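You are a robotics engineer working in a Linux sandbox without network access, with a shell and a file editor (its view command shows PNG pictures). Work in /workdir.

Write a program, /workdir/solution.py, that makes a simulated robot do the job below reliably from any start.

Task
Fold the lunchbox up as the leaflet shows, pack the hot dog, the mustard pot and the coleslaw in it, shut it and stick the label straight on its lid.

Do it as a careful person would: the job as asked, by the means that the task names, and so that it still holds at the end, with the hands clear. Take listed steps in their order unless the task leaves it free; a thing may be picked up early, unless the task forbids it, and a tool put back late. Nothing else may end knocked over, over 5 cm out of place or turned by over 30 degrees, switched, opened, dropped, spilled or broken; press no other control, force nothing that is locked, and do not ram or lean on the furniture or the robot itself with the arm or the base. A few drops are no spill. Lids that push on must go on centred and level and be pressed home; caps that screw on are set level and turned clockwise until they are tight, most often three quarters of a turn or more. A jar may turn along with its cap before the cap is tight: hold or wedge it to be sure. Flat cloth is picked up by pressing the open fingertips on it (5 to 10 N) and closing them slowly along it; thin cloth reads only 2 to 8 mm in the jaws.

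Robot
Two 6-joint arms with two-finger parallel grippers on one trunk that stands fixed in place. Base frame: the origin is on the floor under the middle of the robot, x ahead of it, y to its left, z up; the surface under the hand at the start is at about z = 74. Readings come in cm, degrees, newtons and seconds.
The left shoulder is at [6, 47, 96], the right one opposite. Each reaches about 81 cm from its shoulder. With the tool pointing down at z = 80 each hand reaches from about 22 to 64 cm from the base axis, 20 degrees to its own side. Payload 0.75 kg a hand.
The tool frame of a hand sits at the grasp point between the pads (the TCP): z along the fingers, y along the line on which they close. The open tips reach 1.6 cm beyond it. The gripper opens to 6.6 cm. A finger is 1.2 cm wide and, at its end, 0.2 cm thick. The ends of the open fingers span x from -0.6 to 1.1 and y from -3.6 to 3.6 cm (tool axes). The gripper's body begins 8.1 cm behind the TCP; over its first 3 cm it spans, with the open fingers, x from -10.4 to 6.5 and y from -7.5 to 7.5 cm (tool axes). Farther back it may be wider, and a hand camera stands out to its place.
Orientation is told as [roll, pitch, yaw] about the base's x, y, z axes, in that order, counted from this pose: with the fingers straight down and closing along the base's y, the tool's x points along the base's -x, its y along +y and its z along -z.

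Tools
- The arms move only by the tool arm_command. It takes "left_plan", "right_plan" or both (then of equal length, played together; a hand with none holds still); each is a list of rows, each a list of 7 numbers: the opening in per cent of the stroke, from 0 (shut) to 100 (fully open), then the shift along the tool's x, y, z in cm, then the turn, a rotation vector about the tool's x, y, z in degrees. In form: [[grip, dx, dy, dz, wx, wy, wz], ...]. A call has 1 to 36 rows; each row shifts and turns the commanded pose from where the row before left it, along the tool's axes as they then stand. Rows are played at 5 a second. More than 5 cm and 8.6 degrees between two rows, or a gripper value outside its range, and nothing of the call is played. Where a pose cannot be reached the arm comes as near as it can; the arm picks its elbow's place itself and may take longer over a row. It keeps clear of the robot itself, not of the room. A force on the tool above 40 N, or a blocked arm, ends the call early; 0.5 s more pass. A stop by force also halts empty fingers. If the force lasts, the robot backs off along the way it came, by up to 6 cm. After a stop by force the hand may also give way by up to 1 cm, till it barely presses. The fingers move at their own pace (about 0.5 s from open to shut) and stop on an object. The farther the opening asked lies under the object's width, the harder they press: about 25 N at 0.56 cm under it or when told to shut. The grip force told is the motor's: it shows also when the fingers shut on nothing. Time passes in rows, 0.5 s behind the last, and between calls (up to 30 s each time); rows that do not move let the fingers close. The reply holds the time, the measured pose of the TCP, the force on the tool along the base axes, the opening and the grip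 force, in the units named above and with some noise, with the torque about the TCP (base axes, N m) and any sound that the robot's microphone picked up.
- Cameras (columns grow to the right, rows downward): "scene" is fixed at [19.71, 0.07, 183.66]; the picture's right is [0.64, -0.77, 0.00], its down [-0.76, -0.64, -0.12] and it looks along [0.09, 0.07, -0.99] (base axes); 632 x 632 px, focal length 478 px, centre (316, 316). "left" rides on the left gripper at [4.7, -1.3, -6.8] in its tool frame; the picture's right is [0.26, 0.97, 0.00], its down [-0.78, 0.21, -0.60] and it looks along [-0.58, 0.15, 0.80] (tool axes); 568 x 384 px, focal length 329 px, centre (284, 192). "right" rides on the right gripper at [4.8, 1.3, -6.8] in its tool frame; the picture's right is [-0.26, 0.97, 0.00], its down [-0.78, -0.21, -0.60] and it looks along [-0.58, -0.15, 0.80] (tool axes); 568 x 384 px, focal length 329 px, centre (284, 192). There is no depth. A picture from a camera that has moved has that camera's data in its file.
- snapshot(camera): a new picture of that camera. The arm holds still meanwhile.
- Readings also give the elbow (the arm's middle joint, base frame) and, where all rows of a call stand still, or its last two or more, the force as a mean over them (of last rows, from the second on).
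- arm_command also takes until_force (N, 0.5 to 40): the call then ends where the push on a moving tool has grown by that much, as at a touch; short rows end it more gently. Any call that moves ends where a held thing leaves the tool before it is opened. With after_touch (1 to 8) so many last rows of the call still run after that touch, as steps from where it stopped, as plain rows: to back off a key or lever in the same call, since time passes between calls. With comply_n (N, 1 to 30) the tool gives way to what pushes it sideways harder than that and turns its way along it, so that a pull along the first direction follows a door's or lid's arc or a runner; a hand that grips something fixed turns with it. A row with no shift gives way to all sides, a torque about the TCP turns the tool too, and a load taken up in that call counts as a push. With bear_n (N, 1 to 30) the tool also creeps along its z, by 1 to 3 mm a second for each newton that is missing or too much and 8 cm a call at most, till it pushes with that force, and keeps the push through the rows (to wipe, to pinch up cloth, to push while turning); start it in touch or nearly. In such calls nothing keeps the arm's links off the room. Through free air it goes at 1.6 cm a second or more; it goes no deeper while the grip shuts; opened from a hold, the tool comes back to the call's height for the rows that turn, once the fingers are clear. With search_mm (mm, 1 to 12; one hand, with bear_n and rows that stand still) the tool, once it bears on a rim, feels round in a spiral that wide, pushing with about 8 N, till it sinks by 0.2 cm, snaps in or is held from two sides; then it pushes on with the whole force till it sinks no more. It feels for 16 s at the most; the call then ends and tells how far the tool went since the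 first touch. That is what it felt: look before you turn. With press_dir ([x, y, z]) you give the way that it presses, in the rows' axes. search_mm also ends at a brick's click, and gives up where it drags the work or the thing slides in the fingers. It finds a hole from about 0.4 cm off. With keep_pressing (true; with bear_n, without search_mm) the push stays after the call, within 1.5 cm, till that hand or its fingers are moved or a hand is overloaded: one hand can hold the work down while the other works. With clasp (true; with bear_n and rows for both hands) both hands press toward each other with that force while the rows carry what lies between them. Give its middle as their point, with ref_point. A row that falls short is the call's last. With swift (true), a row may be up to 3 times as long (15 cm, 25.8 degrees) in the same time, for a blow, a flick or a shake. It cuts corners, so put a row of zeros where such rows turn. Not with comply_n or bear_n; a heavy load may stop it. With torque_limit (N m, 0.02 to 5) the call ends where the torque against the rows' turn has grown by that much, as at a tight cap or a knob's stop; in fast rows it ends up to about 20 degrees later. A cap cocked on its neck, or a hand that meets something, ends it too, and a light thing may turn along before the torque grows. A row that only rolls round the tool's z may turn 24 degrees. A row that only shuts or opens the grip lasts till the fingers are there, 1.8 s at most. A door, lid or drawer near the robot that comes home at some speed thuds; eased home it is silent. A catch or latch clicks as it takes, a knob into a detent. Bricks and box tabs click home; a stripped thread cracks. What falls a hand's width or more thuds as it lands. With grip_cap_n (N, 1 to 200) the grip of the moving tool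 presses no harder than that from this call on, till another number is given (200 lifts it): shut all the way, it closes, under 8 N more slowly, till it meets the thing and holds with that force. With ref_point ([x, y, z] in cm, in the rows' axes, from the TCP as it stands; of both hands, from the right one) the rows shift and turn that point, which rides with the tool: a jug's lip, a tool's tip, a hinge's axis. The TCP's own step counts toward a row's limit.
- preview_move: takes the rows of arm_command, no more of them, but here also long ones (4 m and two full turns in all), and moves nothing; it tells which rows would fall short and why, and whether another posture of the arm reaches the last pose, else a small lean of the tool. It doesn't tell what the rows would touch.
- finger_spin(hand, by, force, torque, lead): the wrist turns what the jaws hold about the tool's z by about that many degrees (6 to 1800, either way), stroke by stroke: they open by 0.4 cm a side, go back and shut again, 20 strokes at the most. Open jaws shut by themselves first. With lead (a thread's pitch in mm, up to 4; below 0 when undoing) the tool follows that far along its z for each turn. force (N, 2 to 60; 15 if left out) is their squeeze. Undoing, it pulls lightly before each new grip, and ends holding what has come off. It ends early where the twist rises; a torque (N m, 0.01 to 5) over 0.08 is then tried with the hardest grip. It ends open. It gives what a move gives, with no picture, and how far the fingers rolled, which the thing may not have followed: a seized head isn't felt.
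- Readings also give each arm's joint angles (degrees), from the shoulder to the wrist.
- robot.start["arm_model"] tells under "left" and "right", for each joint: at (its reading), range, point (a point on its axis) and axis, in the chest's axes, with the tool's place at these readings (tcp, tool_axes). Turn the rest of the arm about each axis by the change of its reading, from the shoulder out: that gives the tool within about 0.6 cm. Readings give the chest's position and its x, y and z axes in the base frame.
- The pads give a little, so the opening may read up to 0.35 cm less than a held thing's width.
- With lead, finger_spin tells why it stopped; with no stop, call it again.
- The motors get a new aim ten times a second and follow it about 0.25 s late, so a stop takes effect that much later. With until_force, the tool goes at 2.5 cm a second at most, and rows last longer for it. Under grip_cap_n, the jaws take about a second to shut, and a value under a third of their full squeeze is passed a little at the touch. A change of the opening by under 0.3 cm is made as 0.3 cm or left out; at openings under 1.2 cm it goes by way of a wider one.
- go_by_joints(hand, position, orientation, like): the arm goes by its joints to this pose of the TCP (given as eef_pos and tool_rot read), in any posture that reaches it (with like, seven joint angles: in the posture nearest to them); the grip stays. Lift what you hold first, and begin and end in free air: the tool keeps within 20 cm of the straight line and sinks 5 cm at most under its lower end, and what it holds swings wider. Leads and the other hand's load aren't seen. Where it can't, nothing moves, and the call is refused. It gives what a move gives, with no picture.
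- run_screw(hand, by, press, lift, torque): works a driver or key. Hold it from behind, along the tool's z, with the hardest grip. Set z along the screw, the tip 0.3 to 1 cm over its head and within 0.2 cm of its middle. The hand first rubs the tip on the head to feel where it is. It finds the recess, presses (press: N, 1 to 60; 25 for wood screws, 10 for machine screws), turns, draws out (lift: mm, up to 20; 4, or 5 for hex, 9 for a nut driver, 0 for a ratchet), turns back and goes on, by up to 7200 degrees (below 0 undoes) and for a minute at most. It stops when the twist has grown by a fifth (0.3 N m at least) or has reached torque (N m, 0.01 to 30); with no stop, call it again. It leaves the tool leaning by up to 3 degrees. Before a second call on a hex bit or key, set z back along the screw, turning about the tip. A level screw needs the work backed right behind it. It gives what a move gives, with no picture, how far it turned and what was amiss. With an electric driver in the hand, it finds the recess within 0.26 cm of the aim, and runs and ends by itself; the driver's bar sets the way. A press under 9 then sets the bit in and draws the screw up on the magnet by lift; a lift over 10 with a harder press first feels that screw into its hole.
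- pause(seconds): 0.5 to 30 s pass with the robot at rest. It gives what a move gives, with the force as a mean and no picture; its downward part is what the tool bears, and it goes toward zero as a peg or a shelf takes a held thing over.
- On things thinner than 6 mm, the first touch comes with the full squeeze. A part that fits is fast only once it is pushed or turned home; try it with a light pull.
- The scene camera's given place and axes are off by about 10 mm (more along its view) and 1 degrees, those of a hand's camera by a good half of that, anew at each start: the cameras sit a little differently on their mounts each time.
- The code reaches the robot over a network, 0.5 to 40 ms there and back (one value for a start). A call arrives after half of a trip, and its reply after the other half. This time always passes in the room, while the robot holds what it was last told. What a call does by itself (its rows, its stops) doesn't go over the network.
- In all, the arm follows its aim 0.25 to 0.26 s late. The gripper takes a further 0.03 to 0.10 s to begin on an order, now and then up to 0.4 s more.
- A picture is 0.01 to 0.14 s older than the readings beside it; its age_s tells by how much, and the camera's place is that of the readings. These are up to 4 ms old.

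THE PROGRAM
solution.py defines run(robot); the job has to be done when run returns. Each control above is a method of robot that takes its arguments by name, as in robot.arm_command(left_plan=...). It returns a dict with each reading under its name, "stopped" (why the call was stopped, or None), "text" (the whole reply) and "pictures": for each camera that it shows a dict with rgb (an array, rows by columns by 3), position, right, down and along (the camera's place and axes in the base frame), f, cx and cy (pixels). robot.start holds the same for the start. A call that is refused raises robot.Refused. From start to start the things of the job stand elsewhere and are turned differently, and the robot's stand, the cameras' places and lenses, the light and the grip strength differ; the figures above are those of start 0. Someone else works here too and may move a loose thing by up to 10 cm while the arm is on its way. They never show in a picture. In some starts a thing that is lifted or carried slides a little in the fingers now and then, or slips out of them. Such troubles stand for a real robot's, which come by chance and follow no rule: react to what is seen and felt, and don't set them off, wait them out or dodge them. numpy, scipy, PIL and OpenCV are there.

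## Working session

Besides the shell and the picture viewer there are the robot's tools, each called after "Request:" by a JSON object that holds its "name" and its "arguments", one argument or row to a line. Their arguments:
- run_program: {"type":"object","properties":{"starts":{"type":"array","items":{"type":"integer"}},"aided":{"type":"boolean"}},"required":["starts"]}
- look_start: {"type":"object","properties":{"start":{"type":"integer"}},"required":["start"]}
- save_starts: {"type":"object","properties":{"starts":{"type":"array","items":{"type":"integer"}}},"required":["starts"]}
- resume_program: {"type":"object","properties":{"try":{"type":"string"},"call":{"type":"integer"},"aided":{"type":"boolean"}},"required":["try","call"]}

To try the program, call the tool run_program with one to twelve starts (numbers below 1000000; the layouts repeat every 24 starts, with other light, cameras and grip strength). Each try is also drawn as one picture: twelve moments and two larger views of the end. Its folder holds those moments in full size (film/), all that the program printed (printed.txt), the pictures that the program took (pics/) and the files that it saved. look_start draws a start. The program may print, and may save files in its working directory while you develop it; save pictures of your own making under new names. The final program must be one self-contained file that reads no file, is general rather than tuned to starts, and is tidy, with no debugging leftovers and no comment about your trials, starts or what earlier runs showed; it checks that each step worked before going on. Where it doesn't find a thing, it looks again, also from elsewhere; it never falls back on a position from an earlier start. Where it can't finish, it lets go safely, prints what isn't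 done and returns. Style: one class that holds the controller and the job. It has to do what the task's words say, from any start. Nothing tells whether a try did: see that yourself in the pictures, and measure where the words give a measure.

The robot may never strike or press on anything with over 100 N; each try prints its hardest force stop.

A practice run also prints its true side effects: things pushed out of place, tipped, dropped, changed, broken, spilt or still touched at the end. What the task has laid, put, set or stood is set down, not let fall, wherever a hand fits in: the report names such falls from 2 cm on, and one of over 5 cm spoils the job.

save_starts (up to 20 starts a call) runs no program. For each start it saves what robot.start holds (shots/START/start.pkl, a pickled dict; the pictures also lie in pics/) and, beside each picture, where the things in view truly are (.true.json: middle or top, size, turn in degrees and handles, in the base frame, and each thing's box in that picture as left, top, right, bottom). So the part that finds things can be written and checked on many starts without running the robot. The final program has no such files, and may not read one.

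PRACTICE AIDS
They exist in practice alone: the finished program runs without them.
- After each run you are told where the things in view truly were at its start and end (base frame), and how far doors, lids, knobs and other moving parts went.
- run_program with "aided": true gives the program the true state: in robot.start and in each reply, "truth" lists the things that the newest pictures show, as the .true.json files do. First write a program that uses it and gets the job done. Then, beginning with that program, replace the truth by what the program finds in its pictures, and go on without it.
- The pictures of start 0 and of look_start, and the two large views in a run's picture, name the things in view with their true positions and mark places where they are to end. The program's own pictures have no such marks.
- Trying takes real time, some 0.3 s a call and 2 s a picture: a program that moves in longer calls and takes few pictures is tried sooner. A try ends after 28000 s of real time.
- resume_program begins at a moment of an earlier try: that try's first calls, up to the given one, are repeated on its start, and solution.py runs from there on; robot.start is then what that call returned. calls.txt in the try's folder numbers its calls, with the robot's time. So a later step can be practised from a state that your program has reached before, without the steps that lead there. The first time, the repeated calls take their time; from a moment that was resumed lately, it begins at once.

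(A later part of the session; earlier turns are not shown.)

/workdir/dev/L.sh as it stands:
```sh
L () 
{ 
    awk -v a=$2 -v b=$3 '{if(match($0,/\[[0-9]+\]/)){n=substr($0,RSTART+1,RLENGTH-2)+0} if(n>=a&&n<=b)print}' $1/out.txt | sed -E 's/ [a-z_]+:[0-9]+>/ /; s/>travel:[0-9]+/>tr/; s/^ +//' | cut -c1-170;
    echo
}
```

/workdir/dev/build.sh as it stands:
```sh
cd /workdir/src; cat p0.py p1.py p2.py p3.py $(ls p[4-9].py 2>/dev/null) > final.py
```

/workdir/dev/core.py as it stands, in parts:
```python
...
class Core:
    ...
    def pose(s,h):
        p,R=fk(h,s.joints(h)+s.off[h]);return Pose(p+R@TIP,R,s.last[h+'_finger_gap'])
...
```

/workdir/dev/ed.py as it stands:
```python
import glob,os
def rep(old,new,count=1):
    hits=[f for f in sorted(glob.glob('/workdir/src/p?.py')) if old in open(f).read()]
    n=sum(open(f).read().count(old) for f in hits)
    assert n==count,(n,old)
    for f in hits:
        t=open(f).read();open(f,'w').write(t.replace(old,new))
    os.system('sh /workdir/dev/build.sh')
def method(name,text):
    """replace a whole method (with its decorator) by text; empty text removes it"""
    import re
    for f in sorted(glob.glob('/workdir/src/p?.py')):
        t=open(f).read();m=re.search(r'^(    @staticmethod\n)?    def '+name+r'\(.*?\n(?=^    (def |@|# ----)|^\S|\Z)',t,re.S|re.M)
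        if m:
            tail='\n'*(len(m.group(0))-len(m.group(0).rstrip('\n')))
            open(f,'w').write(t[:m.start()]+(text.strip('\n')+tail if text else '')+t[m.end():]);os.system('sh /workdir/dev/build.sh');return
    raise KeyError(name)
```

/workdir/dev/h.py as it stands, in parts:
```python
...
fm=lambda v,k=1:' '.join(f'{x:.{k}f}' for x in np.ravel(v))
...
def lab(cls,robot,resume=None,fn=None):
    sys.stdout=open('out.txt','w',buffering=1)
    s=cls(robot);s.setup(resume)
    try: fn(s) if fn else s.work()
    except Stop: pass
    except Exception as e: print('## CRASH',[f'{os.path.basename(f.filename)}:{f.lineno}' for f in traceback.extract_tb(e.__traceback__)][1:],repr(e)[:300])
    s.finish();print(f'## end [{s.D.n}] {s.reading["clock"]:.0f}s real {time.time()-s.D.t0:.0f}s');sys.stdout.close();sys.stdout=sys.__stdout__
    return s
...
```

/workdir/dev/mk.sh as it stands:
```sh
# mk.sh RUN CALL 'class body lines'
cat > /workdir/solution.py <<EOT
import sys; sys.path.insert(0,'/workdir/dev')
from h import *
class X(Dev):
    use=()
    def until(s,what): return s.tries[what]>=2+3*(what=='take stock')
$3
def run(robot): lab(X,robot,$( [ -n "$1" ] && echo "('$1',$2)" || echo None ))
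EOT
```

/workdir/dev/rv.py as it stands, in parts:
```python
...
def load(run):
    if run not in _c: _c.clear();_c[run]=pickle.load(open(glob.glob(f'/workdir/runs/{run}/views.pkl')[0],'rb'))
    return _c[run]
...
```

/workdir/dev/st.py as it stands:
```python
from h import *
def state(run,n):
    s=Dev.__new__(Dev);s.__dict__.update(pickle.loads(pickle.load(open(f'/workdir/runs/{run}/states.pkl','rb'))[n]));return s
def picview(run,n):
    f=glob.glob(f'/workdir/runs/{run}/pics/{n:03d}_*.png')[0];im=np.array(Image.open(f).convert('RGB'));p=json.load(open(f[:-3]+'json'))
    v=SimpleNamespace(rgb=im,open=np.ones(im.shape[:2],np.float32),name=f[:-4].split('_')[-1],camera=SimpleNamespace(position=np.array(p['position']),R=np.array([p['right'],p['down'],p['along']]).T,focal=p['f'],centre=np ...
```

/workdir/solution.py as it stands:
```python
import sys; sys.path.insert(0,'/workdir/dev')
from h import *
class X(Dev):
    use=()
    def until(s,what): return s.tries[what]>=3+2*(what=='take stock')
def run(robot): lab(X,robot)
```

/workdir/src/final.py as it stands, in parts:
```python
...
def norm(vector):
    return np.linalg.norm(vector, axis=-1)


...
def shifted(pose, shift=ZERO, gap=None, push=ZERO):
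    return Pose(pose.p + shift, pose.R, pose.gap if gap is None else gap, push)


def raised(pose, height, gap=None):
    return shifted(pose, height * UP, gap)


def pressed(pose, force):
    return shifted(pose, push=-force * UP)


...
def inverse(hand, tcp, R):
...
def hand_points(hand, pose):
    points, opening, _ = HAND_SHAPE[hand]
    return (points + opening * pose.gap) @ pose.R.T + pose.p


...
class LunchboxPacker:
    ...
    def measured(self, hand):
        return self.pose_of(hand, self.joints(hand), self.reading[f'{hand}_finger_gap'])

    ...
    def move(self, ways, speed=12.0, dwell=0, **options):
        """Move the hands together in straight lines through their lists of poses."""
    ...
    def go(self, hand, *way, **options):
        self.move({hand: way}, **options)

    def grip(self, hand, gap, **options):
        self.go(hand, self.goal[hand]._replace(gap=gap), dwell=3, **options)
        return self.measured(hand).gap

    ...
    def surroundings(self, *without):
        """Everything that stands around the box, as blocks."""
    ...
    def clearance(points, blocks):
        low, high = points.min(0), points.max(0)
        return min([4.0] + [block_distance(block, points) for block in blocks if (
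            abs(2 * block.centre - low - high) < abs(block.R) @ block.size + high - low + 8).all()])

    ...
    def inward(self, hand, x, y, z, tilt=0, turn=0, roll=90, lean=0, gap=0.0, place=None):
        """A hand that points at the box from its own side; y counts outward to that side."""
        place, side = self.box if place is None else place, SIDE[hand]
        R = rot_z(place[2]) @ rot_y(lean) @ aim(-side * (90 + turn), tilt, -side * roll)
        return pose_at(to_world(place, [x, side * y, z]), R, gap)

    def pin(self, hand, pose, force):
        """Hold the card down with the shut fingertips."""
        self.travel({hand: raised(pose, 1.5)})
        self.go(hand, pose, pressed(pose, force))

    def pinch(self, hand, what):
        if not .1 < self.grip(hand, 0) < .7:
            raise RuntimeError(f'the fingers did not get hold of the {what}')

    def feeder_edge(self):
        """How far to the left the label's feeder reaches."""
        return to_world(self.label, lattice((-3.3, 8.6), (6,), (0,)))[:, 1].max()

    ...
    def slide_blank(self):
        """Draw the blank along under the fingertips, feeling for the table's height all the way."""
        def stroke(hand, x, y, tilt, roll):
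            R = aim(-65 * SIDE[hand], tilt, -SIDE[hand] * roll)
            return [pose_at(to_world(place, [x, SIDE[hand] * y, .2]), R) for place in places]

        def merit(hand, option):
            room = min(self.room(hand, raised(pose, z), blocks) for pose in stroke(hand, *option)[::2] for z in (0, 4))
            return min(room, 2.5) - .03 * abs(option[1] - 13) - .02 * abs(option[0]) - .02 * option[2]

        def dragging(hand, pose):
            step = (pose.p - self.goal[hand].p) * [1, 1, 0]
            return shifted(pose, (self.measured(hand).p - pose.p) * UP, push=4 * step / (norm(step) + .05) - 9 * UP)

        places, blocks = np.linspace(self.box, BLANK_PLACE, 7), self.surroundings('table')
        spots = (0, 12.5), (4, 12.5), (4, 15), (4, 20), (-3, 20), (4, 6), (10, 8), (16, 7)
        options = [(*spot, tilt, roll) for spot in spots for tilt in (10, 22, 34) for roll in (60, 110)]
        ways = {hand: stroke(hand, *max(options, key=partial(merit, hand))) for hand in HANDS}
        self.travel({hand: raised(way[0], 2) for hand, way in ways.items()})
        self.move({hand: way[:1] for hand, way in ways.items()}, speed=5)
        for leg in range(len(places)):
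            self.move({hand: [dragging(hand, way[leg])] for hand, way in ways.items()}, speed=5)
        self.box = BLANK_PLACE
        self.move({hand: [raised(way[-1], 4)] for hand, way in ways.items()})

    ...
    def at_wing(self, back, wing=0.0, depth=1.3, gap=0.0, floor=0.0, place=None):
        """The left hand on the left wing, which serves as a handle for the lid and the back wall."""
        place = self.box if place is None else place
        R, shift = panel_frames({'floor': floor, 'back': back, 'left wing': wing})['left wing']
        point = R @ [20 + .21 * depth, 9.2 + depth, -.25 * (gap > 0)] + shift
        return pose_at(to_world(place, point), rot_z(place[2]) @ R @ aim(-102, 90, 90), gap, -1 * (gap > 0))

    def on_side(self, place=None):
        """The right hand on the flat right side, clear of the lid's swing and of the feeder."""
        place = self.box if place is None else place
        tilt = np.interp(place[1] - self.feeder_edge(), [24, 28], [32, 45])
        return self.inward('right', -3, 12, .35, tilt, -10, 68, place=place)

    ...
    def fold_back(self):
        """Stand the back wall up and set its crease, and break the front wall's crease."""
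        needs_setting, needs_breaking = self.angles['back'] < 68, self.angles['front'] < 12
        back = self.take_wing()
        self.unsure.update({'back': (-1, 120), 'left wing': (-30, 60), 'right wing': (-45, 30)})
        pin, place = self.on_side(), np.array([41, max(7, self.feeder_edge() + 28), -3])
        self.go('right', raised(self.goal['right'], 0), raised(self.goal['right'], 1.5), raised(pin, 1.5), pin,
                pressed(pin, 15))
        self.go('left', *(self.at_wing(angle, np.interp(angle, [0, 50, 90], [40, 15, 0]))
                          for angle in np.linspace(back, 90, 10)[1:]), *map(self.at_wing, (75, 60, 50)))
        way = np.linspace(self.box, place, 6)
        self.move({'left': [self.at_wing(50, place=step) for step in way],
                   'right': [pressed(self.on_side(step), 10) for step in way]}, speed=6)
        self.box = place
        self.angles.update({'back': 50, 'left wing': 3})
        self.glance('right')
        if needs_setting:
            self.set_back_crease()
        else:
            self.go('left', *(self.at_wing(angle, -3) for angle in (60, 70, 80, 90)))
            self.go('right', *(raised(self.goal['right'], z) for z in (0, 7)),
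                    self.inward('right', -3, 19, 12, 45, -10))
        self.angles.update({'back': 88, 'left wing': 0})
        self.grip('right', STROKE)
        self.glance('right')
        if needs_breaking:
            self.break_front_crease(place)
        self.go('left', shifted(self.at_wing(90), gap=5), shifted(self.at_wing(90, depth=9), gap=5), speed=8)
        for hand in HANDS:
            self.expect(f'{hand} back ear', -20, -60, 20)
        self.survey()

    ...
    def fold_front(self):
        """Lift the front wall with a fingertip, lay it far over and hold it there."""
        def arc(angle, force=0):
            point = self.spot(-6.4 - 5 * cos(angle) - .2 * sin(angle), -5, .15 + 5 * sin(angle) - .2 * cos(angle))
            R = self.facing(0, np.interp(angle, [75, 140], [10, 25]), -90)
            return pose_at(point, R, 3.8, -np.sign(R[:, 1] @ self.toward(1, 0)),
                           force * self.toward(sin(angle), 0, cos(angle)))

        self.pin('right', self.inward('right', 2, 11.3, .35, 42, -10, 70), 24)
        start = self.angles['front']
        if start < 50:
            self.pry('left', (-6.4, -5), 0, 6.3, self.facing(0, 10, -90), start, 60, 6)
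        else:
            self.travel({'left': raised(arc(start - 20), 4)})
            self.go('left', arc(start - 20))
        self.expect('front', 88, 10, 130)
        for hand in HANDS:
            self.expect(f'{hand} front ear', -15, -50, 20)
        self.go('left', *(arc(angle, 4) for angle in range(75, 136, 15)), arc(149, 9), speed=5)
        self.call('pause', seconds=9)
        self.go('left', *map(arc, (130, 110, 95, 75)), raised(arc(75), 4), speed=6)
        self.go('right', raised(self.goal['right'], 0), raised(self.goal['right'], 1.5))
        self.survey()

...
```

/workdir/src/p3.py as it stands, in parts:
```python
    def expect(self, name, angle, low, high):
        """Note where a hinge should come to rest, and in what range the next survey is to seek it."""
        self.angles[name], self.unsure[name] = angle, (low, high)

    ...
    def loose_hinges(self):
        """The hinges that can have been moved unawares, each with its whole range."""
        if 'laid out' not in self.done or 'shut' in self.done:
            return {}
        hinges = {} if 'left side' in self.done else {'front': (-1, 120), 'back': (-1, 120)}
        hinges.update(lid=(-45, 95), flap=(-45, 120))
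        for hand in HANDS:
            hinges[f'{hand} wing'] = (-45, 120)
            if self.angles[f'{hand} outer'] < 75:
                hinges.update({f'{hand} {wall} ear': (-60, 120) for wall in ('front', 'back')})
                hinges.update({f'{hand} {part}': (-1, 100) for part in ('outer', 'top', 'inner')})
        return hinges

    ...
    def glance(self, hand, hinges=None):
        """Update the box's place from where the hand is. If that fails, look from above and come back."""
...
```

```bash
cd /workdir/dev; python3 - <<'EOF'
from ed import *
rep('''        def dragging(hand, pose):
            step = (pose.p - self.goal[hand].p) * [1, 1, 0]
            return shifted(pose, (self.measured(hand).p - pose.p) * UP, push=4 * step / (norm(step) + .05) - 9 * UP)

''','')
rep("[dragging(hand, way[leg])]","[self.dragging(hand, way[leg], 9)]")
rep('''    def pinch(self, hand, what):''','''    def dragging(self, hand, pose, force):
        """The next pose of fingertips that draw the card along, at the height where they feel it."""
        step = (pose.p - self.goal[hand].p) * [1, 1, 0]
        return shifted(pose, (self.measured(hand).p - pose.p) * UP, push=4 * step / (norm(step) + .05) - force * UP)

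    def pinch(self, hand, what):''')
rep("Draw the blank along under the fingertips, feeling for the table's height all the way.","Draw the blank to its place under the fingertips of both hands.")
rep('''        self.go('left', *(self.at_wing(angle, np.interp(angle, [0, 50, 90], [40, 15, 0]))
                          for angle in np.linspace(back, 90, 10)[1:]), *map(self.at_wing, (75, 60, 50)))
        way = np.linspace(self.box, place, 6)
        self.move({'left': [self.at_wing(50, place=step) for step in way],
                   'right': [pressed(self.on_side(step), 10) for step in way]}, speed=6)
        self.box = place
        self.angles.update({'back': 50, 'left wing': 3})
''','''        rest = np.clip(back, 50, 90)
        self.go('left', *(self.at_wing(angle, np.interp(angle, [0, 50, 90], [40, 15, 0]))
                          for angle in np.linspace(back, 90, 10)[1:]), *map(self.at_wing, np.linspace(90, rest, 4)[1:]))
        for step in np.linspace(self.box, place, 6):
            self.move({'left': [self.at_wing(rest, place=step)],
                       'right': [self.dragging('right', self.on_side(step), 13)]}, speed=6)
        self.box = place
        self.angles.update({'back': rest, 'left wing': 3})
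''')
rep("self.go('left', *(self.at_wing(angle, -3) for angle in (60, 70, 80, 90)))","self.go('left', *(self.at_wing(angle, -3) for angle in np.linspace(rest, 90, 3)))")
rep('''        self.grip('right', STROKE)
        self.glance('right')
''','''        for hand in HANDS:
            self.expect(f'{hand} back ear', -20, -60, 20)
        self.grip('right', STROKE)
        self.glance('right')
''')
rep('''gap=5), speed=8)
        for hand in HANDS:
            self.expect(f'{hand} back ear', -20, -60, 20)
''','''gap=5), speed=8)
''')
rep("self.inward('right', 2, 11.3, .35, 42, -10, 70), 24)","self.inward('right', 2, 11.3, .35, 42, -10, 70), 22)")
EOF
cd ..; sh dev/mk.sh 153_start130 205 "    def until(s,what): return s.tries[what]>=4+2*(what=='take stock') or what=='fold the right ears'"
```

```text
(no output)
```

Request:
{"name": "resume_program", "arguments": {
  "try": "153_start130",
  "call": 205,
  "aided": true
}}

```text
start 130: the program ran to its end; ended at 465 s after 19 calls; force stops 0; side effects: none; picture: runs/154_start130/film.png
truly, at the start (base frame, cm): lunchbox middle [29.7, 15.2, 74.1], turned -62.0 degrees; hot dog middle [42.6, 34.9, 76.1], turned 15.0 degrees; lunchbox inside top [30.1, 15.4, 74.3], turned -62.0 degrees; mustard pot middle [54.3, 46.1, 75.3], turned 158.0 degrees; coleslaw middle [35.1, 45.8, 75.7], turned 1.0 degrees; label middle [42.5, -34.1, 81.5], turned -83.0 degrees; lunchbox right front ear middle [27.4, -0.6, 74.2], turned to -0.0 degrees (shut 90.0, open 0.0); lunchbox right outer wall middle [36.0, 3.3, 74.2], turned to -0.0 degrees (shut 90.0, open 0.0); lunchbox right wall top middle [37.6, 0.2, 74.2], turned to -0.0 degrees (shut 90.0, open 0.0); lunchbox right inner wall middle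 [39.2, -2.9, 74.2], turned to -0.0 degrees (shut 90.0, open 0.0); lunchbox front wall middle [21.3, 10.8, 74.1], turned to 0.0 degrees (shut 90.0, open 0.0); lunchbox right back ear middle [44.0, 8.2, 74.1], turned to 0.0 degrees (shut 90.0, open 0.0); lunchbox back wall middle [38.2, 19.7, 74.1], turned to -0.0 degrees (shut 90.0, open 0.0); lunchbox right lid wing middle [52.0, 13.9, 74.1], turned to 0.0 degrees (shut 90.0, open 0.0); lunchbox left outer wall middle [23.4, 27.1, 74.2], turned to 0.0 degrees (shut 90.0, open 0.0); lunchbox left lid wing middle [41.2, 34.3, 74.1], turned to -0.0 degrees (shut 90.0, open 0.0)
truly, at the end (base frame, cm): lunchbox middle [37.2, 8.5, 74.2], turned -113.0 degrees; hot dog middle [31.1, 46.2, 75.8], turned 0.0 degrees; lunchbox inside top [37.6, 8.4, 74.3], turned -113.0 degrees; mustard pot middle [54.3, 46.1, 75.3], turned 158.0 degrees; coleslaw middle [45.2, 46.2, 75.7], turned 1.0 degrees; label middle [42.5, -34.1, 81.5], turned -83.0 degrees; lunchbox left lid wing middle [47.5, 16.8, 86.8], turned to 7.3 degrees (shut 90.0, open 0.0); lunchbox tuck flap middle [43.5, 6.0, 95.7], turned to 0.1 degrees (shut 90.0, open 0.0); lunchbox right lid wing middle [39.0, -4.7, 86.8], turned to -1.1 degrees (shut 90.0, open 0.0); lunchbox lid middle [43.4, 6.0, 86.7], turned to 0.4 degrees (shut 90.0, open 0.0); lunchbox left back ear middle [48.9, 17.5, 77.2], turned to -18.3 degrees (shut 90.0, open 0.0); lunchbox left front ear middle [33.5, 24.0, 74.2], turned to 1.0 degrees (shut 90.0, open 0.0); lunchbox left outer wall middle [42.4, 21.0, 74.2], turned to 0.1 degrees (shut 90.0, open 0.0); lunchbox left wall top middle [43.7, 24.2, 74.2], turned to 0.8 degrees (shut 90.0, open 0.0); lunchbox right front ear middle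 [23.6, 0.3, 74.2], turned to 0.5 degrees (shut 90.0, open 0.0); lunchbox right back ear middle [39.2, -6.0, 77.2], turned to -18.3 degrees (shut 90.0, open 0.0)
truly, parts that move: lunchbox right front ear turns from 90 (shut) to 0 (open) degrees: -0 at the start, -0 to 1.4 on the way, 0.5 at the end; lunchbox right outer wall turns from 90 (shut) to 0 (open) degrees: -0 at the start, -0 to 1 on the way, -0 at the end; lunchbox right wall top turns from 90 (shut) to 0 (open) degrees: -0 at the start, -0 to 0.8 on the way, 0.5 at the end; lunchbox right inner wall turns from 90 (shut) to 0 (open) degrees: -0 at the start, -0.1 to 0.1 on the way, -0.1 at the end; lunchbox front wall turns from 90 (shut) to 0 (open) degrees: 0 at the start, 0 to 0.6 on the way, 0.6 at the end; lunchbox right back ear turns from 90 (shut) to 0 (open) degrees: 0 at the start, -36.9 to 1.4 on the way, -18.3 at the end; lunchbox back wall turns from 90 (shut) to 0 (open) degrees: -0 at the start, -0 to 150.1 on the way, 88.8 at the end; lunchbox right lid wing turns from 90 (shut) to 0 (open) degrees: 0 at the start, -4.2 to 0.3 on the way, -1.1 at the end
```

```bash
cd /workdir/runs; . ../dev/L.sh; L $(ls -d 154_*) 205 320 | grep -E "##|While|fit|fold_back:.* R\(" | cut -c1-150; cd ..; sh dev/mk.sh 153_start130 118 "    def until(s,what): return s.tries[what]>=2+2*(what=='take stock') or what=='fold the right ears'"
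```

```text
## [205] 400s raise the back wall
[212] 430.8 fold_back:1354 R(-2.9 -11.9 0.2) e(1 1 -1) F(-2 -3 19) g0.00
[214] 435.1 fold_back:1360 L(6.7 10.5 14.1) e(-2 0 1) F(-10 3 4) g0.18 R(-2.9 -11.8 0.3) e(1 2 0) F(-5 -7 17) g0.00
While trying to raise the back wall: the right arm does not reach there
## [214] 435s take stock
* fit[224] q0.39 true(36.1 8.3 -21.9) err(-0.1 0.2 -0.2) Lid=0 T=0 lO=0 lI=0 lW=7(+5) rFE=0 rBE=-18 rO=-0(+4) rT=0 rW=-1 B=89 F=1
## [224] 464s raise the back wall
## end [224] 464s real 79s
```

Request:
{"name": "resume_program", "arguments": {
  "try": "153_start130",
  "call": 118,
  "aided": true
}}

```text
start 130: the program ran to its end; ended at 338 s after 76 calls; force stops 0; side effects: none; picture: runs/155_start130/film.png
truly, at the start (base frame, cm): lunchbox middle [29.7, 15.2, 74.1], turned -62.0 degrees; hot dog middle [42.6, 34.9, 76.1], turned 15.0 degrees; lunchbox inside top [30.1, 15.4, 74.3], turned -62.0 degrees; mustard pot middle [54.3, 46.1, 75.3], turned 158.0 degrees; coleslaw middle [35.1, 45.8, 75.7], turned 1.0 degrees; label middle [42.5, -34.1, 81.5], turned -83.0 degrees; lunchbox right front ear middle [27.4, -0.6, 74.2], turned to -0.0 degrees (shut 90.0, open 0.0); lunchbox right outer wall middle [36.0, 3.3, 74.2], turned to -0.0 degrees (shut 90.0, open 0.0); lunchbox right wall top middle [37.6, 0.2, 74.2], turned to -0.0 degrees (shut 90.0, open 0.0); lunchbox right inner wall middle [39.2, -2.9, 74.2], turned to -0.0 degrees (shut 90.0, open 0.0); lunchbox front wall middle [21.3, 10.8, 74.1], turned to 0.0 degrees (shut 90.0, open 0.0); lunchbox right back ear middle [44.0, 8.2, 74.1], turned to 0.0 degrees (shut 90.0, open 0.0); lunchbox back wall middle [38.2, 19.7, 74.1], turned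 to -0.0 degrees (shut 90.0, open 0.0); lunchbox right lid wing middle [52.0, 13.9, 74.1], turned to 0.0 degrees (shut 90.0, open 0.0); lunchbox left outer wall middle [23.4, 27.1, 74.2], turned to 0.0 degrees (shut 90.0, open 0.0); lunchbox left lid wing middle [41.2, 34.3, 74.1], turned to -0.0 degrees (shut 90.0, open 0.0)
truly, at the end (base frame, cm): lunchbox middle [36.5, 7.9, 74.2], turned -114.0 degrees; hot dog middle [31.1, 46.2, 75.8], turned 0.0 degrees; lunchbox inside top [36.9, 7.8, 74.3], turned -114.0 degrees; mustard pot middle [54.3, 46.1, 75.3], turned 158.0 degrees; coleslaw middle [45.2, 46.2, 75.7], turned 1.0 degrees; label middle [42.5, -34.1, 81.5], turned -83.0 degrees; lunchbox tuck flap middle [42.5, 5.3, 95.7], turned to 0.1 degrees (shut 90.0, open 0.0); lunchbox left lid wing middle [46.9, 15.9, 86.8], turned to 7.2 degrees (shut 90.0, open 0.0); lunchbox right lid wing middle [37.8, -5.3, 86.8], turned to -1.1 degrees (shut 90.0, open 0.0); lunchbox lid middle [42.5, 5.3, 86.7], turned to 0.4 degrees (shut 90.0, open 0.0); lunchbox left back ear middle [48.6, 16.4, 77.2], turned to -22.1 degrees (shut 90.0, open 0.0); lunchbox left front ear middle [33.2, 23.5, 74.2], turned to 1.1 degrees (shut 90.0, open 0.0); lunchbox left outer wall middle [42.0, 20.3, 74.2], turned to 0.0 degrees (shut 90.0, open 0.0); lunchbox left wall top middle [43.5, 23.4, 74.2], turned to 0.9 degrees (shut 90.0, open 0.0); lunchbox left inner wall middle [44.9, 26.6, 74.2], turned to 0.4 degrees (shut 90.0, open 0.0); lunchbox right front ear middle [22.7, 0.0, 74.2], turned to 0.6 degrees (shut 90.0, open 0.0)
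truly, parts that move: lunchbox right front ear turns from 90 (shut) to 0 (open) degrees: -0 at the start, -0 to 1.4 on the way, 0.6 at the end; lunchbox right outer wall turns from 90 (shut) to 0 (open) degrees: -0 at the start, -0 to 0.8 on the way, -0 at the end; lunchbox right wall top turns from 90 (shut) to 0 (open) degrees: -0 at the start, -0 to 1.2 on the way, 0.7 at the end; lunchbox right inner wall turns from 90 (shut) to 0 (open) degrees: -0 at the start, -0.1 to 0.1 on the way, -0.1 at the end; lunchbox front wall turns from 90 (shut) to 0 (open) degrees: 0 at the start, 0 to 0.7 on the way, 0.6 at the end; lunchbox right back ear turns from 90 (shut) to 0 (open) degrees: 0 at the start, -43.9 to 1.4 on the way, -22.1 at the end; lunchbox back wall turns from 90 (shut) to 0 (open) degrees: -0 at the start, -0.1 to 151.9 on the way, 90.1 at the end; lunchbox right lid wing turns from 90 (shut) to 0 (open) degrees: 0 at the start, -4.3 to 0.3 on the way, -1.1 at the end
```

```bash
cd /workdir/runs; . ../dev/L.sh; L $(ls -d 155_*) 118 320 | grep -E "##|While|fit|fold_back:.* R\(" | cut -c1-150
```

```text
## [118] 140s raise the back wall
* fit[127] q0.40 true(30.2 6.8 1.6) err(0.1 0.0 -0.1) lW=5
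* fit[134] q0.39 true(30.2 6.8 1.6) err(0.1 0.0 -0.1) lW=23
[139] 180.9 fold_back:1354 R(-2.9 -11.7 0.3) e(1 3 -1) F(-0 0 17) g0.00
[141] 189.4 fold_back:1360 L(15.9 10.9 11.0) e(6 4 2) F(-7 4 7) g0.18 R(-3.0 -11.7 0.3) e(-0 3 0) F(-3 -5 16) g0.00
[142] 190.3 fold_back:1360 L(17.4 10.2 10.5) e(-3 -0 -3) F(-12 -0 5) g0.18 R(-0.8 -11.9 0.3) e(3 0 -0) F(-7 -4 16) g0.00
[143] 191.4 fold_back:1360 L(19.4 9.7 10.3) e(-5 -2 -5) F(-14 -0 5) g0.21 R(1.3 -11.9 0.3) e(4 0 -0) F(-7 -4 16) g0.00
[144] 192.3 fold_back:1360 L(21.6 9.3 10.3) e(-6 -4 -5) F(-15 -2 5) g0.21 R(3.3 -11.9 0.3) e(4 0 0) F(-7 -5 18) g0.00
[145] 193.3 fold_back:1360 L(23.9 8.9 10.2) e(-6 -6 -6) F(-18 -1 6) g0.21 R(5.3 -11.9 0.2) e(5 -1 -0) F(-7 -4 15) g0.00
[146] 194.2 fold_back:1360 L(26.0 8.6 10.2) e(-8 -6 -6) F(-20 0 5) g0.21 R(7.2 -11.8 0.3) e(5 1 0) F(-7 -4 17) g0.00
* fit[148] q0.23 true(37.6 8.2 -10.0) err(0.1 -0.5 -0.2) Lid~8(-8) B~39(+11)
* fit[158] q0.09 true(35.5 8.2 -25.1) err(0.6 0.8 1.6) lW~12(-12)
* fit[161] q0.10 true(35.5 8.2 -25.2) err(0.9 3.1 -3.1) lW~12(-12)
While trying to raise the back wall: the box is not where it should be
## [161] 241s take stock
* fit[170] q0.20 true(35.6 8.2 -24.8) err(-0.6 0.5 -1.7) Lid=2 T=0(+4) lFE=1(+11) lBE=-22(-6) lO=0 lW=12(+4) rBE=-22(-12) rO=-0(+16) rT=1(+87) rW=-1(-
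* fit[174] q0.40 true(35.6 8.2 -24.8) err(-0.2 -0.0 -0.4) B=90(+6) Lid=2(-10) T=0 lBE=-22(+22) lO=0 lT=1 lI=0 lW=12(-6) rBE=-22(+18) rW=-1(-5)
## [174] 269s raise the back wall
[181] 304.1 fold_back:1354 R(-3.2 -11.9 0.3) e(-2 1 -1) F(-2 -5 17) g0.00
[183] 308.1 fold_back:1360 L(6.3 10.4 14.1) e(-1 -1 1) F(-11 3 5) g0.18 R(-3.2 -11.9 0.3) e(-2 1 0) F(-4 -6 16) g0.00
[184] 309.0 fold_back:1360 L(6.3 10.5 14.1) e(-3 -7 1) F(11 -8 -5) g0.18 R(-0.9 -12.1 0.3) e(0 -2 0) F(-1 5 8) g0.00
While trying to raise the back wall: the right arm does not reach there
## [184] 309s take stock
* fit[194] q0.34 true(35.4 7.8 -23.8) err(0.0 0.0 0.1) Lid=0(-8) T=0 lFE=1(-5) lBE=-22 lO=0 lT=1 lI=0(+4) lW=7(-5) rFE=1(-7) rW=-1 B=89(+7) F=1
## [194] 338s raise the back wall
## end [194] 338s real 210s
```

```bash
cd /workdir/dev; python3 - <<'EOF'
from st import *
s=state('153_start130',205);print(fm(s.offset['right']),s.feeder_edge())
for r in ('147_start98','153_start128','153_start120','148_start110','153_start124'):
    st=pickle.load(open(f'/workdir/runs/{r}/states.pkl','rb'));print(r,fm(state(r,30).offset['right']))
for pl in ((30,6.6,0),(41,7,-3),(36,8,-24),(38,7.6,-15),(47,6,35)):
    for tilt,turn,roll in ((45,-10,68),(45,-10,90),(45,10,90),(45,-10,-90),(35,-10,90)):
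        p=s.inward('right',-3,12,.35,tilt,turn,roll,place=np.array(pl))
        print(pl,tilt,turn,roll,fm(inverse('right',p.p-p.R@TIP,p.R),0),'room %.1f'%s.clearance(hand_points('right',p),s.surroundings('table')))
EOF
```

```text
1.5 -0.2 0.8 -2.5 1.1 -3.7 -27.065021227536477
147_start98 -0.2 0.0 -0.1 1.8 -0.3 -1.0
153_start128 -0.4 0.2 -0.3 1.5 0.8 2.7
153_start120 -1.4 0.1 -0.3 3.8 0.2 -3.7
148_start110 -0.9 -0.1 -0.4 3.6 -0.1 -0.9
153_start124 -0.9 -0.0 0.1 1.6 1.6 0.8
(30, 6.6, 0) 45 -10 68 55 34 125 138 27 -92 room 1.0
(30, 6.6, 0) 45 -10 90 55 34 125 139 27 -70 room 1.6
(30, 6.6, 0) 45 10 90 48 37 117 98 34 -52 room 3.6
(30, 6.6, 0) 45 -10 -90 56 34 126 141 27 108 room -2.3
(30, 6.6, 0) 35 -10 90 57 32 120 108 14 -38 room 1.8
(41, 7, -3) 45 -10 68 44 40 109 110 24 -68 room 4.0
(41, 7, -3) 45 -10 90 44 40 109 110 24 -47 room 4.0
(41, 7, -3) 45 10 90 39 44 99 78 38 -33 room 4.0
(41, 7, -3) 45 -10 -90 45 39 110 113 24 132 room 4.0
(41, 7, -3) 35 -10 90 46 39 104 69 18 -4 room 4.0
(36, 8, -24) 45 -10 68 66 36 118 -158 20 -125 room 0.3
(36, 8, -24) 45 -10 90 66 36 119 -159 20 -103 room 0.3
(36, 8, -24) 45 10 90 58 37 117 143 21 -68 room 2.5
(36, 8, -24) 45 -10 -90 68 36 118 -156 20 76 room -2.8
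(36, 8, -24) 35 -10 90 66 35 113 -109 6 -153 room 0.8
(38, 7.6, -15) 45 -10 68 56 36 117 161 19 -100 room 4.0
(38, 7.6, -15) 45 -10 90 56 37 117 161 20 -78 room 4.0
(38, 7.6, -15) 45 10 90 49 38 112 110 26 -49 room 4.0
(38, 7.6, -15) 45 -10 -90 58 36 118 164 20 100 room -0.6
(38, 7.6, -15) 35 -10 90 57 35 111 106 5 -23 room 4.0
(47, 6, 35) 45 -10 68 28 74 33 47 76 -32 room 3.2
(47, 6, 35) 45 -10 90 28 74 33 47 76 -10 room 1.0
(47, 6, 35) 45 10 90 29 83 13 43 97 -16 room 0.1
(47, 6, 35) 45 -10 -90 28 71 40 47 73 167 room 4.0
(47, 6, 35) 35 -10 90 31 72 33 36 75 -4 room 2.1
```

```bash
cd /workdir; cat > solution.py <<'EOT'
import sys; sys.path.insert(0,'/workdir/dev')
from h import *
def fn(s):
    s.pin('left',s.inward('left',10,12,.3,28,-15,72),26)
    for tilt in (45,38,30,20):
        for roll in (50,60,68,80,90,100,110,120):
            P=[s.inward('right',x,6,.35,tilt,-10,roll) for x in (6,7,8,9,10)]
            try:
                s.pin('right',P[0],11)
                s.go('right',*[pressed(p,11) for p in P],speed=6)
                print('%%',tilt,roll,fm((s.measured('right').p-P[-1].p)*10,0),'F',fm(s.reading['right_force'],0))
                s.go('right',P[-1],raised(P[-1],2))
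            except ValueError as e: print('%%',tilt,roll,e)
def run(robot): lab(Dev,robot,('153_start130',118),fn)
EOT
```

```text
(no output)
```

Request:
{"name": "resume_program", "arguments": {
  "try": "153_start130",
  "call": 118
}}

```text
start 130: the program ran to its end; ended at 321 s after 130 calls; force stops 0; side effects: lunch box left back ear is still touched; picture: runs/156_start130/film.png
truly, at the start (base frame, cm): lunchbox middle [29.7, 15.2, 74.1], turned -62.0 degrees; hot dog middle [42.6, 34.9, 76.1], turned 15.0 degrees; lunchbox inside top [30.1, 15.4, 74.3], turned -62.0 degrees; mustard pot middle [54.3, 46.1, 75.3], turned 158.0 degrees; coleslaw middle [35.1, 45.8, 75.7], turned 1.0 degrees; label middle [42.5, -34.1, 81.5], turned -83.0 degrees; lunchbox right front ear middle [27.4, -0.6, 74.2], turned to -0.0 degrees (shut 90.0, open 0.0); lunchbox right outer wall middle [36.0, 3.3, 74.2], turned to -0.0 degrees (shut 90.0, open 0.0); lunchbox right wall top middle [37.6, 0.2, 74.2], turned to -0.0 degrees (shut 90.0, open 0.0); lunchbox right inner wall middle [39.2, -2.9, 74.2], turned to -0.0 degrees (shut 90.0, open 0.0); lunchbox front wall middle [21.3, 10.8, 74.1], turned to 0.0 degrees (shut 90.0, open 0.0); lunchbox right back ear middle [44.0, 8.2, 74.1], turned to 0.0 degrees (shut 90.0, open 0.0); lunchbox back wall middle [38.2, 19.7, 74.1], turned to -0.0 degrees (shut 90.0, open 0.0); lunchbox right lid wing middle [52.0, 13.9, 74.1], turned to 0.0 degrees (shut 90.0, open 0.0); lunchbox left outer wall middle [23.4, 27.1, 74.2], turned to 0.0 degrees (shut 90.0, open 0.0); lunchbox left lid wing middle [41.2, 34.3, 74.1], turned to -0.0 degrees (shut 90.0, open 0.0)
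truly, at the end (base frame, cm): lunchbox middle [34.2, 5.7, 74.2], turned -79.0 degrees; hot dog middle [31.1, 46.2, 75.8], turned 0.0 degrees; lunchbox inside top [34.6, 5.8, 74.3], turned -79.0 degrees; mustard pot middle [54.3, 46.1, 75.3], turned 158.0 degrees; coleslaw middle [45.2, 46.2, 75.7], turned 1.0 degrees; label middle [42.5, -34.1, 81.5], turned -83.0 degrees; lunchbox left back ear middle [40.9, 20.1, 74.1], turned to -0.0 degrees (shut 90.0, open 0.0); lunchbox right back ear middle [46.0, -5.1, 74.2], turned to 0.3 degrees (shut 90.0, open 0.0); lunchbox back wall middle [43.6, 7.6, 74.1], turned to 0.0 degrees (shut 90.0, open 0.0); lunchbox left lid wing middle [50.6, 20.8, 74.2], turned to 0.2 degrees (shut 90.0, open 0.0); lunchbox right outer wall middle [36.9, -7.6, 74.2], turned to 0.2 degrees (shut 90.0, open 0.0); lunchbox left outer wall middle [31.5, 18.9, 74.2], turned to 0.1 degrees (shut 90.0, open 0.0); lunchbox left wall top middle [30.8, 22.3, 74.2], turned to 0.2 degrees (shut 90.0, open 0.0); lunchbox right wall top middle [37.6, -11.0, 74.2], turned to 0.2 degrees (shut 90.0, open 0.0); lunchbox left inner wall middle [30.2, 25.7, 74.2], turned to -0.0 degrees (shut 90.0, open 0.0); lunchbox right lid wing middle [55.2, -1.9, 74.2], turned to 0.3 degrees (shut 90.0, open 0.0)
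truly, parts that move: lunchbox right front ear turns from 90 (shut) to 0 (open) degrees: -0 at the start, -0 to -0 on the way, 0 at the end; lunchbox right outer wall turns from 90 (shut) to 0 (open) degrees: -0 at the start, -0 to 0.5 on the way, 0.2 at the end; lunchbox right wall top turns from 90 (shut) to 0 (open) degrees: -0 at the start, -0 to 0.4 on the way, 0.2 at the end; lunchbox right inner wall turns from 90 (shut) to 0 (open) degrees: -0 at the start, -0 to 0.1 on the way, 0 at the end; lunchbox front wall turns from 90 (shut) to 0 (open) degrees: 0 at the start, 0 to 0.2 on the way, 0.1 at the end; lunchbox right back ear turns from 90 (shut) to 0 (open) degrees: 0 at the start, 0 to 0.3 on the way, 0.3 at the end; lunchbox back wall turns from 90 (shut) to 0 (open) degrees: -0 at the start, -0 to 0.1 on the way, 0 at the end; lunchbox right lid wing turns from 90 (shut) to 0 (open) degrees: 0 at the start, 0 to 0.4 on the way, 0.3 at the end
```

```bash
cd /workdir/runs; grep -E "%%|##" 156_*/out.txt | cut -c4-100 | paste - - 
```

```text
45 50 -0 2 -0 F -6 -4 16	45 60 -10 4 -0 F -18 -15 23
45 68 -7 2 -2 F -15 -15 23	45 80 -6 3 -2 F -12 -10 19
45 90 -11 4 -2 F -14 -8 19	45 100 -3 2 -1 F -7 -6 16
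45 110 -13 8 -1 F -14 -7 19	45 120 -10 5 -1 F -13 -6 18
38 50 -17 9 0 F -16 -7 19	38 60 -17 9 -0 F -16 -6 17
38 68 -17 9 -1 F -15 -7 17	38 80 -16 10 -1 F -16 -7 18
38 90 -17 8 -2 F -16 -8 18	38 100 -16 10 -1 F -17 -8 19
38 110 -19 10 -0 F -16 -6 18	38 120 -19 10 0 F -16 -7 19
30 50 -18 8 -0 F -16 -8 18	30 60 -19 9 -1 F -17 -8 18
30 68 -18 8 -1 F -15 -8 18	30 80 -18 7 -1 F -16 -8 16
30 90 -18 8 -1 F -15 -7 16	30 100 -19 8 -1 F -15 -5 17
30 110 -18 8 -1 F -15 -7 17	30 120 -18 9 0 F -16 -8 18
20 50 -19 7 -1 F -16 -9 16	20 60 -17 7 -1 F -16 -8 17
20 68 -18 6 -1 F -16 -8 16	20 80 -18 7 -1 F -16 -8 16
20 90 -18 7 -2 F -17 -8 15	20 100 -18 8 -1 F -17 -8 17
20 110 -18 9 -1 F -16 -8 17	20 120 -19 8 -1 F -16 -7 17
end [248] 321s real 200s	
```

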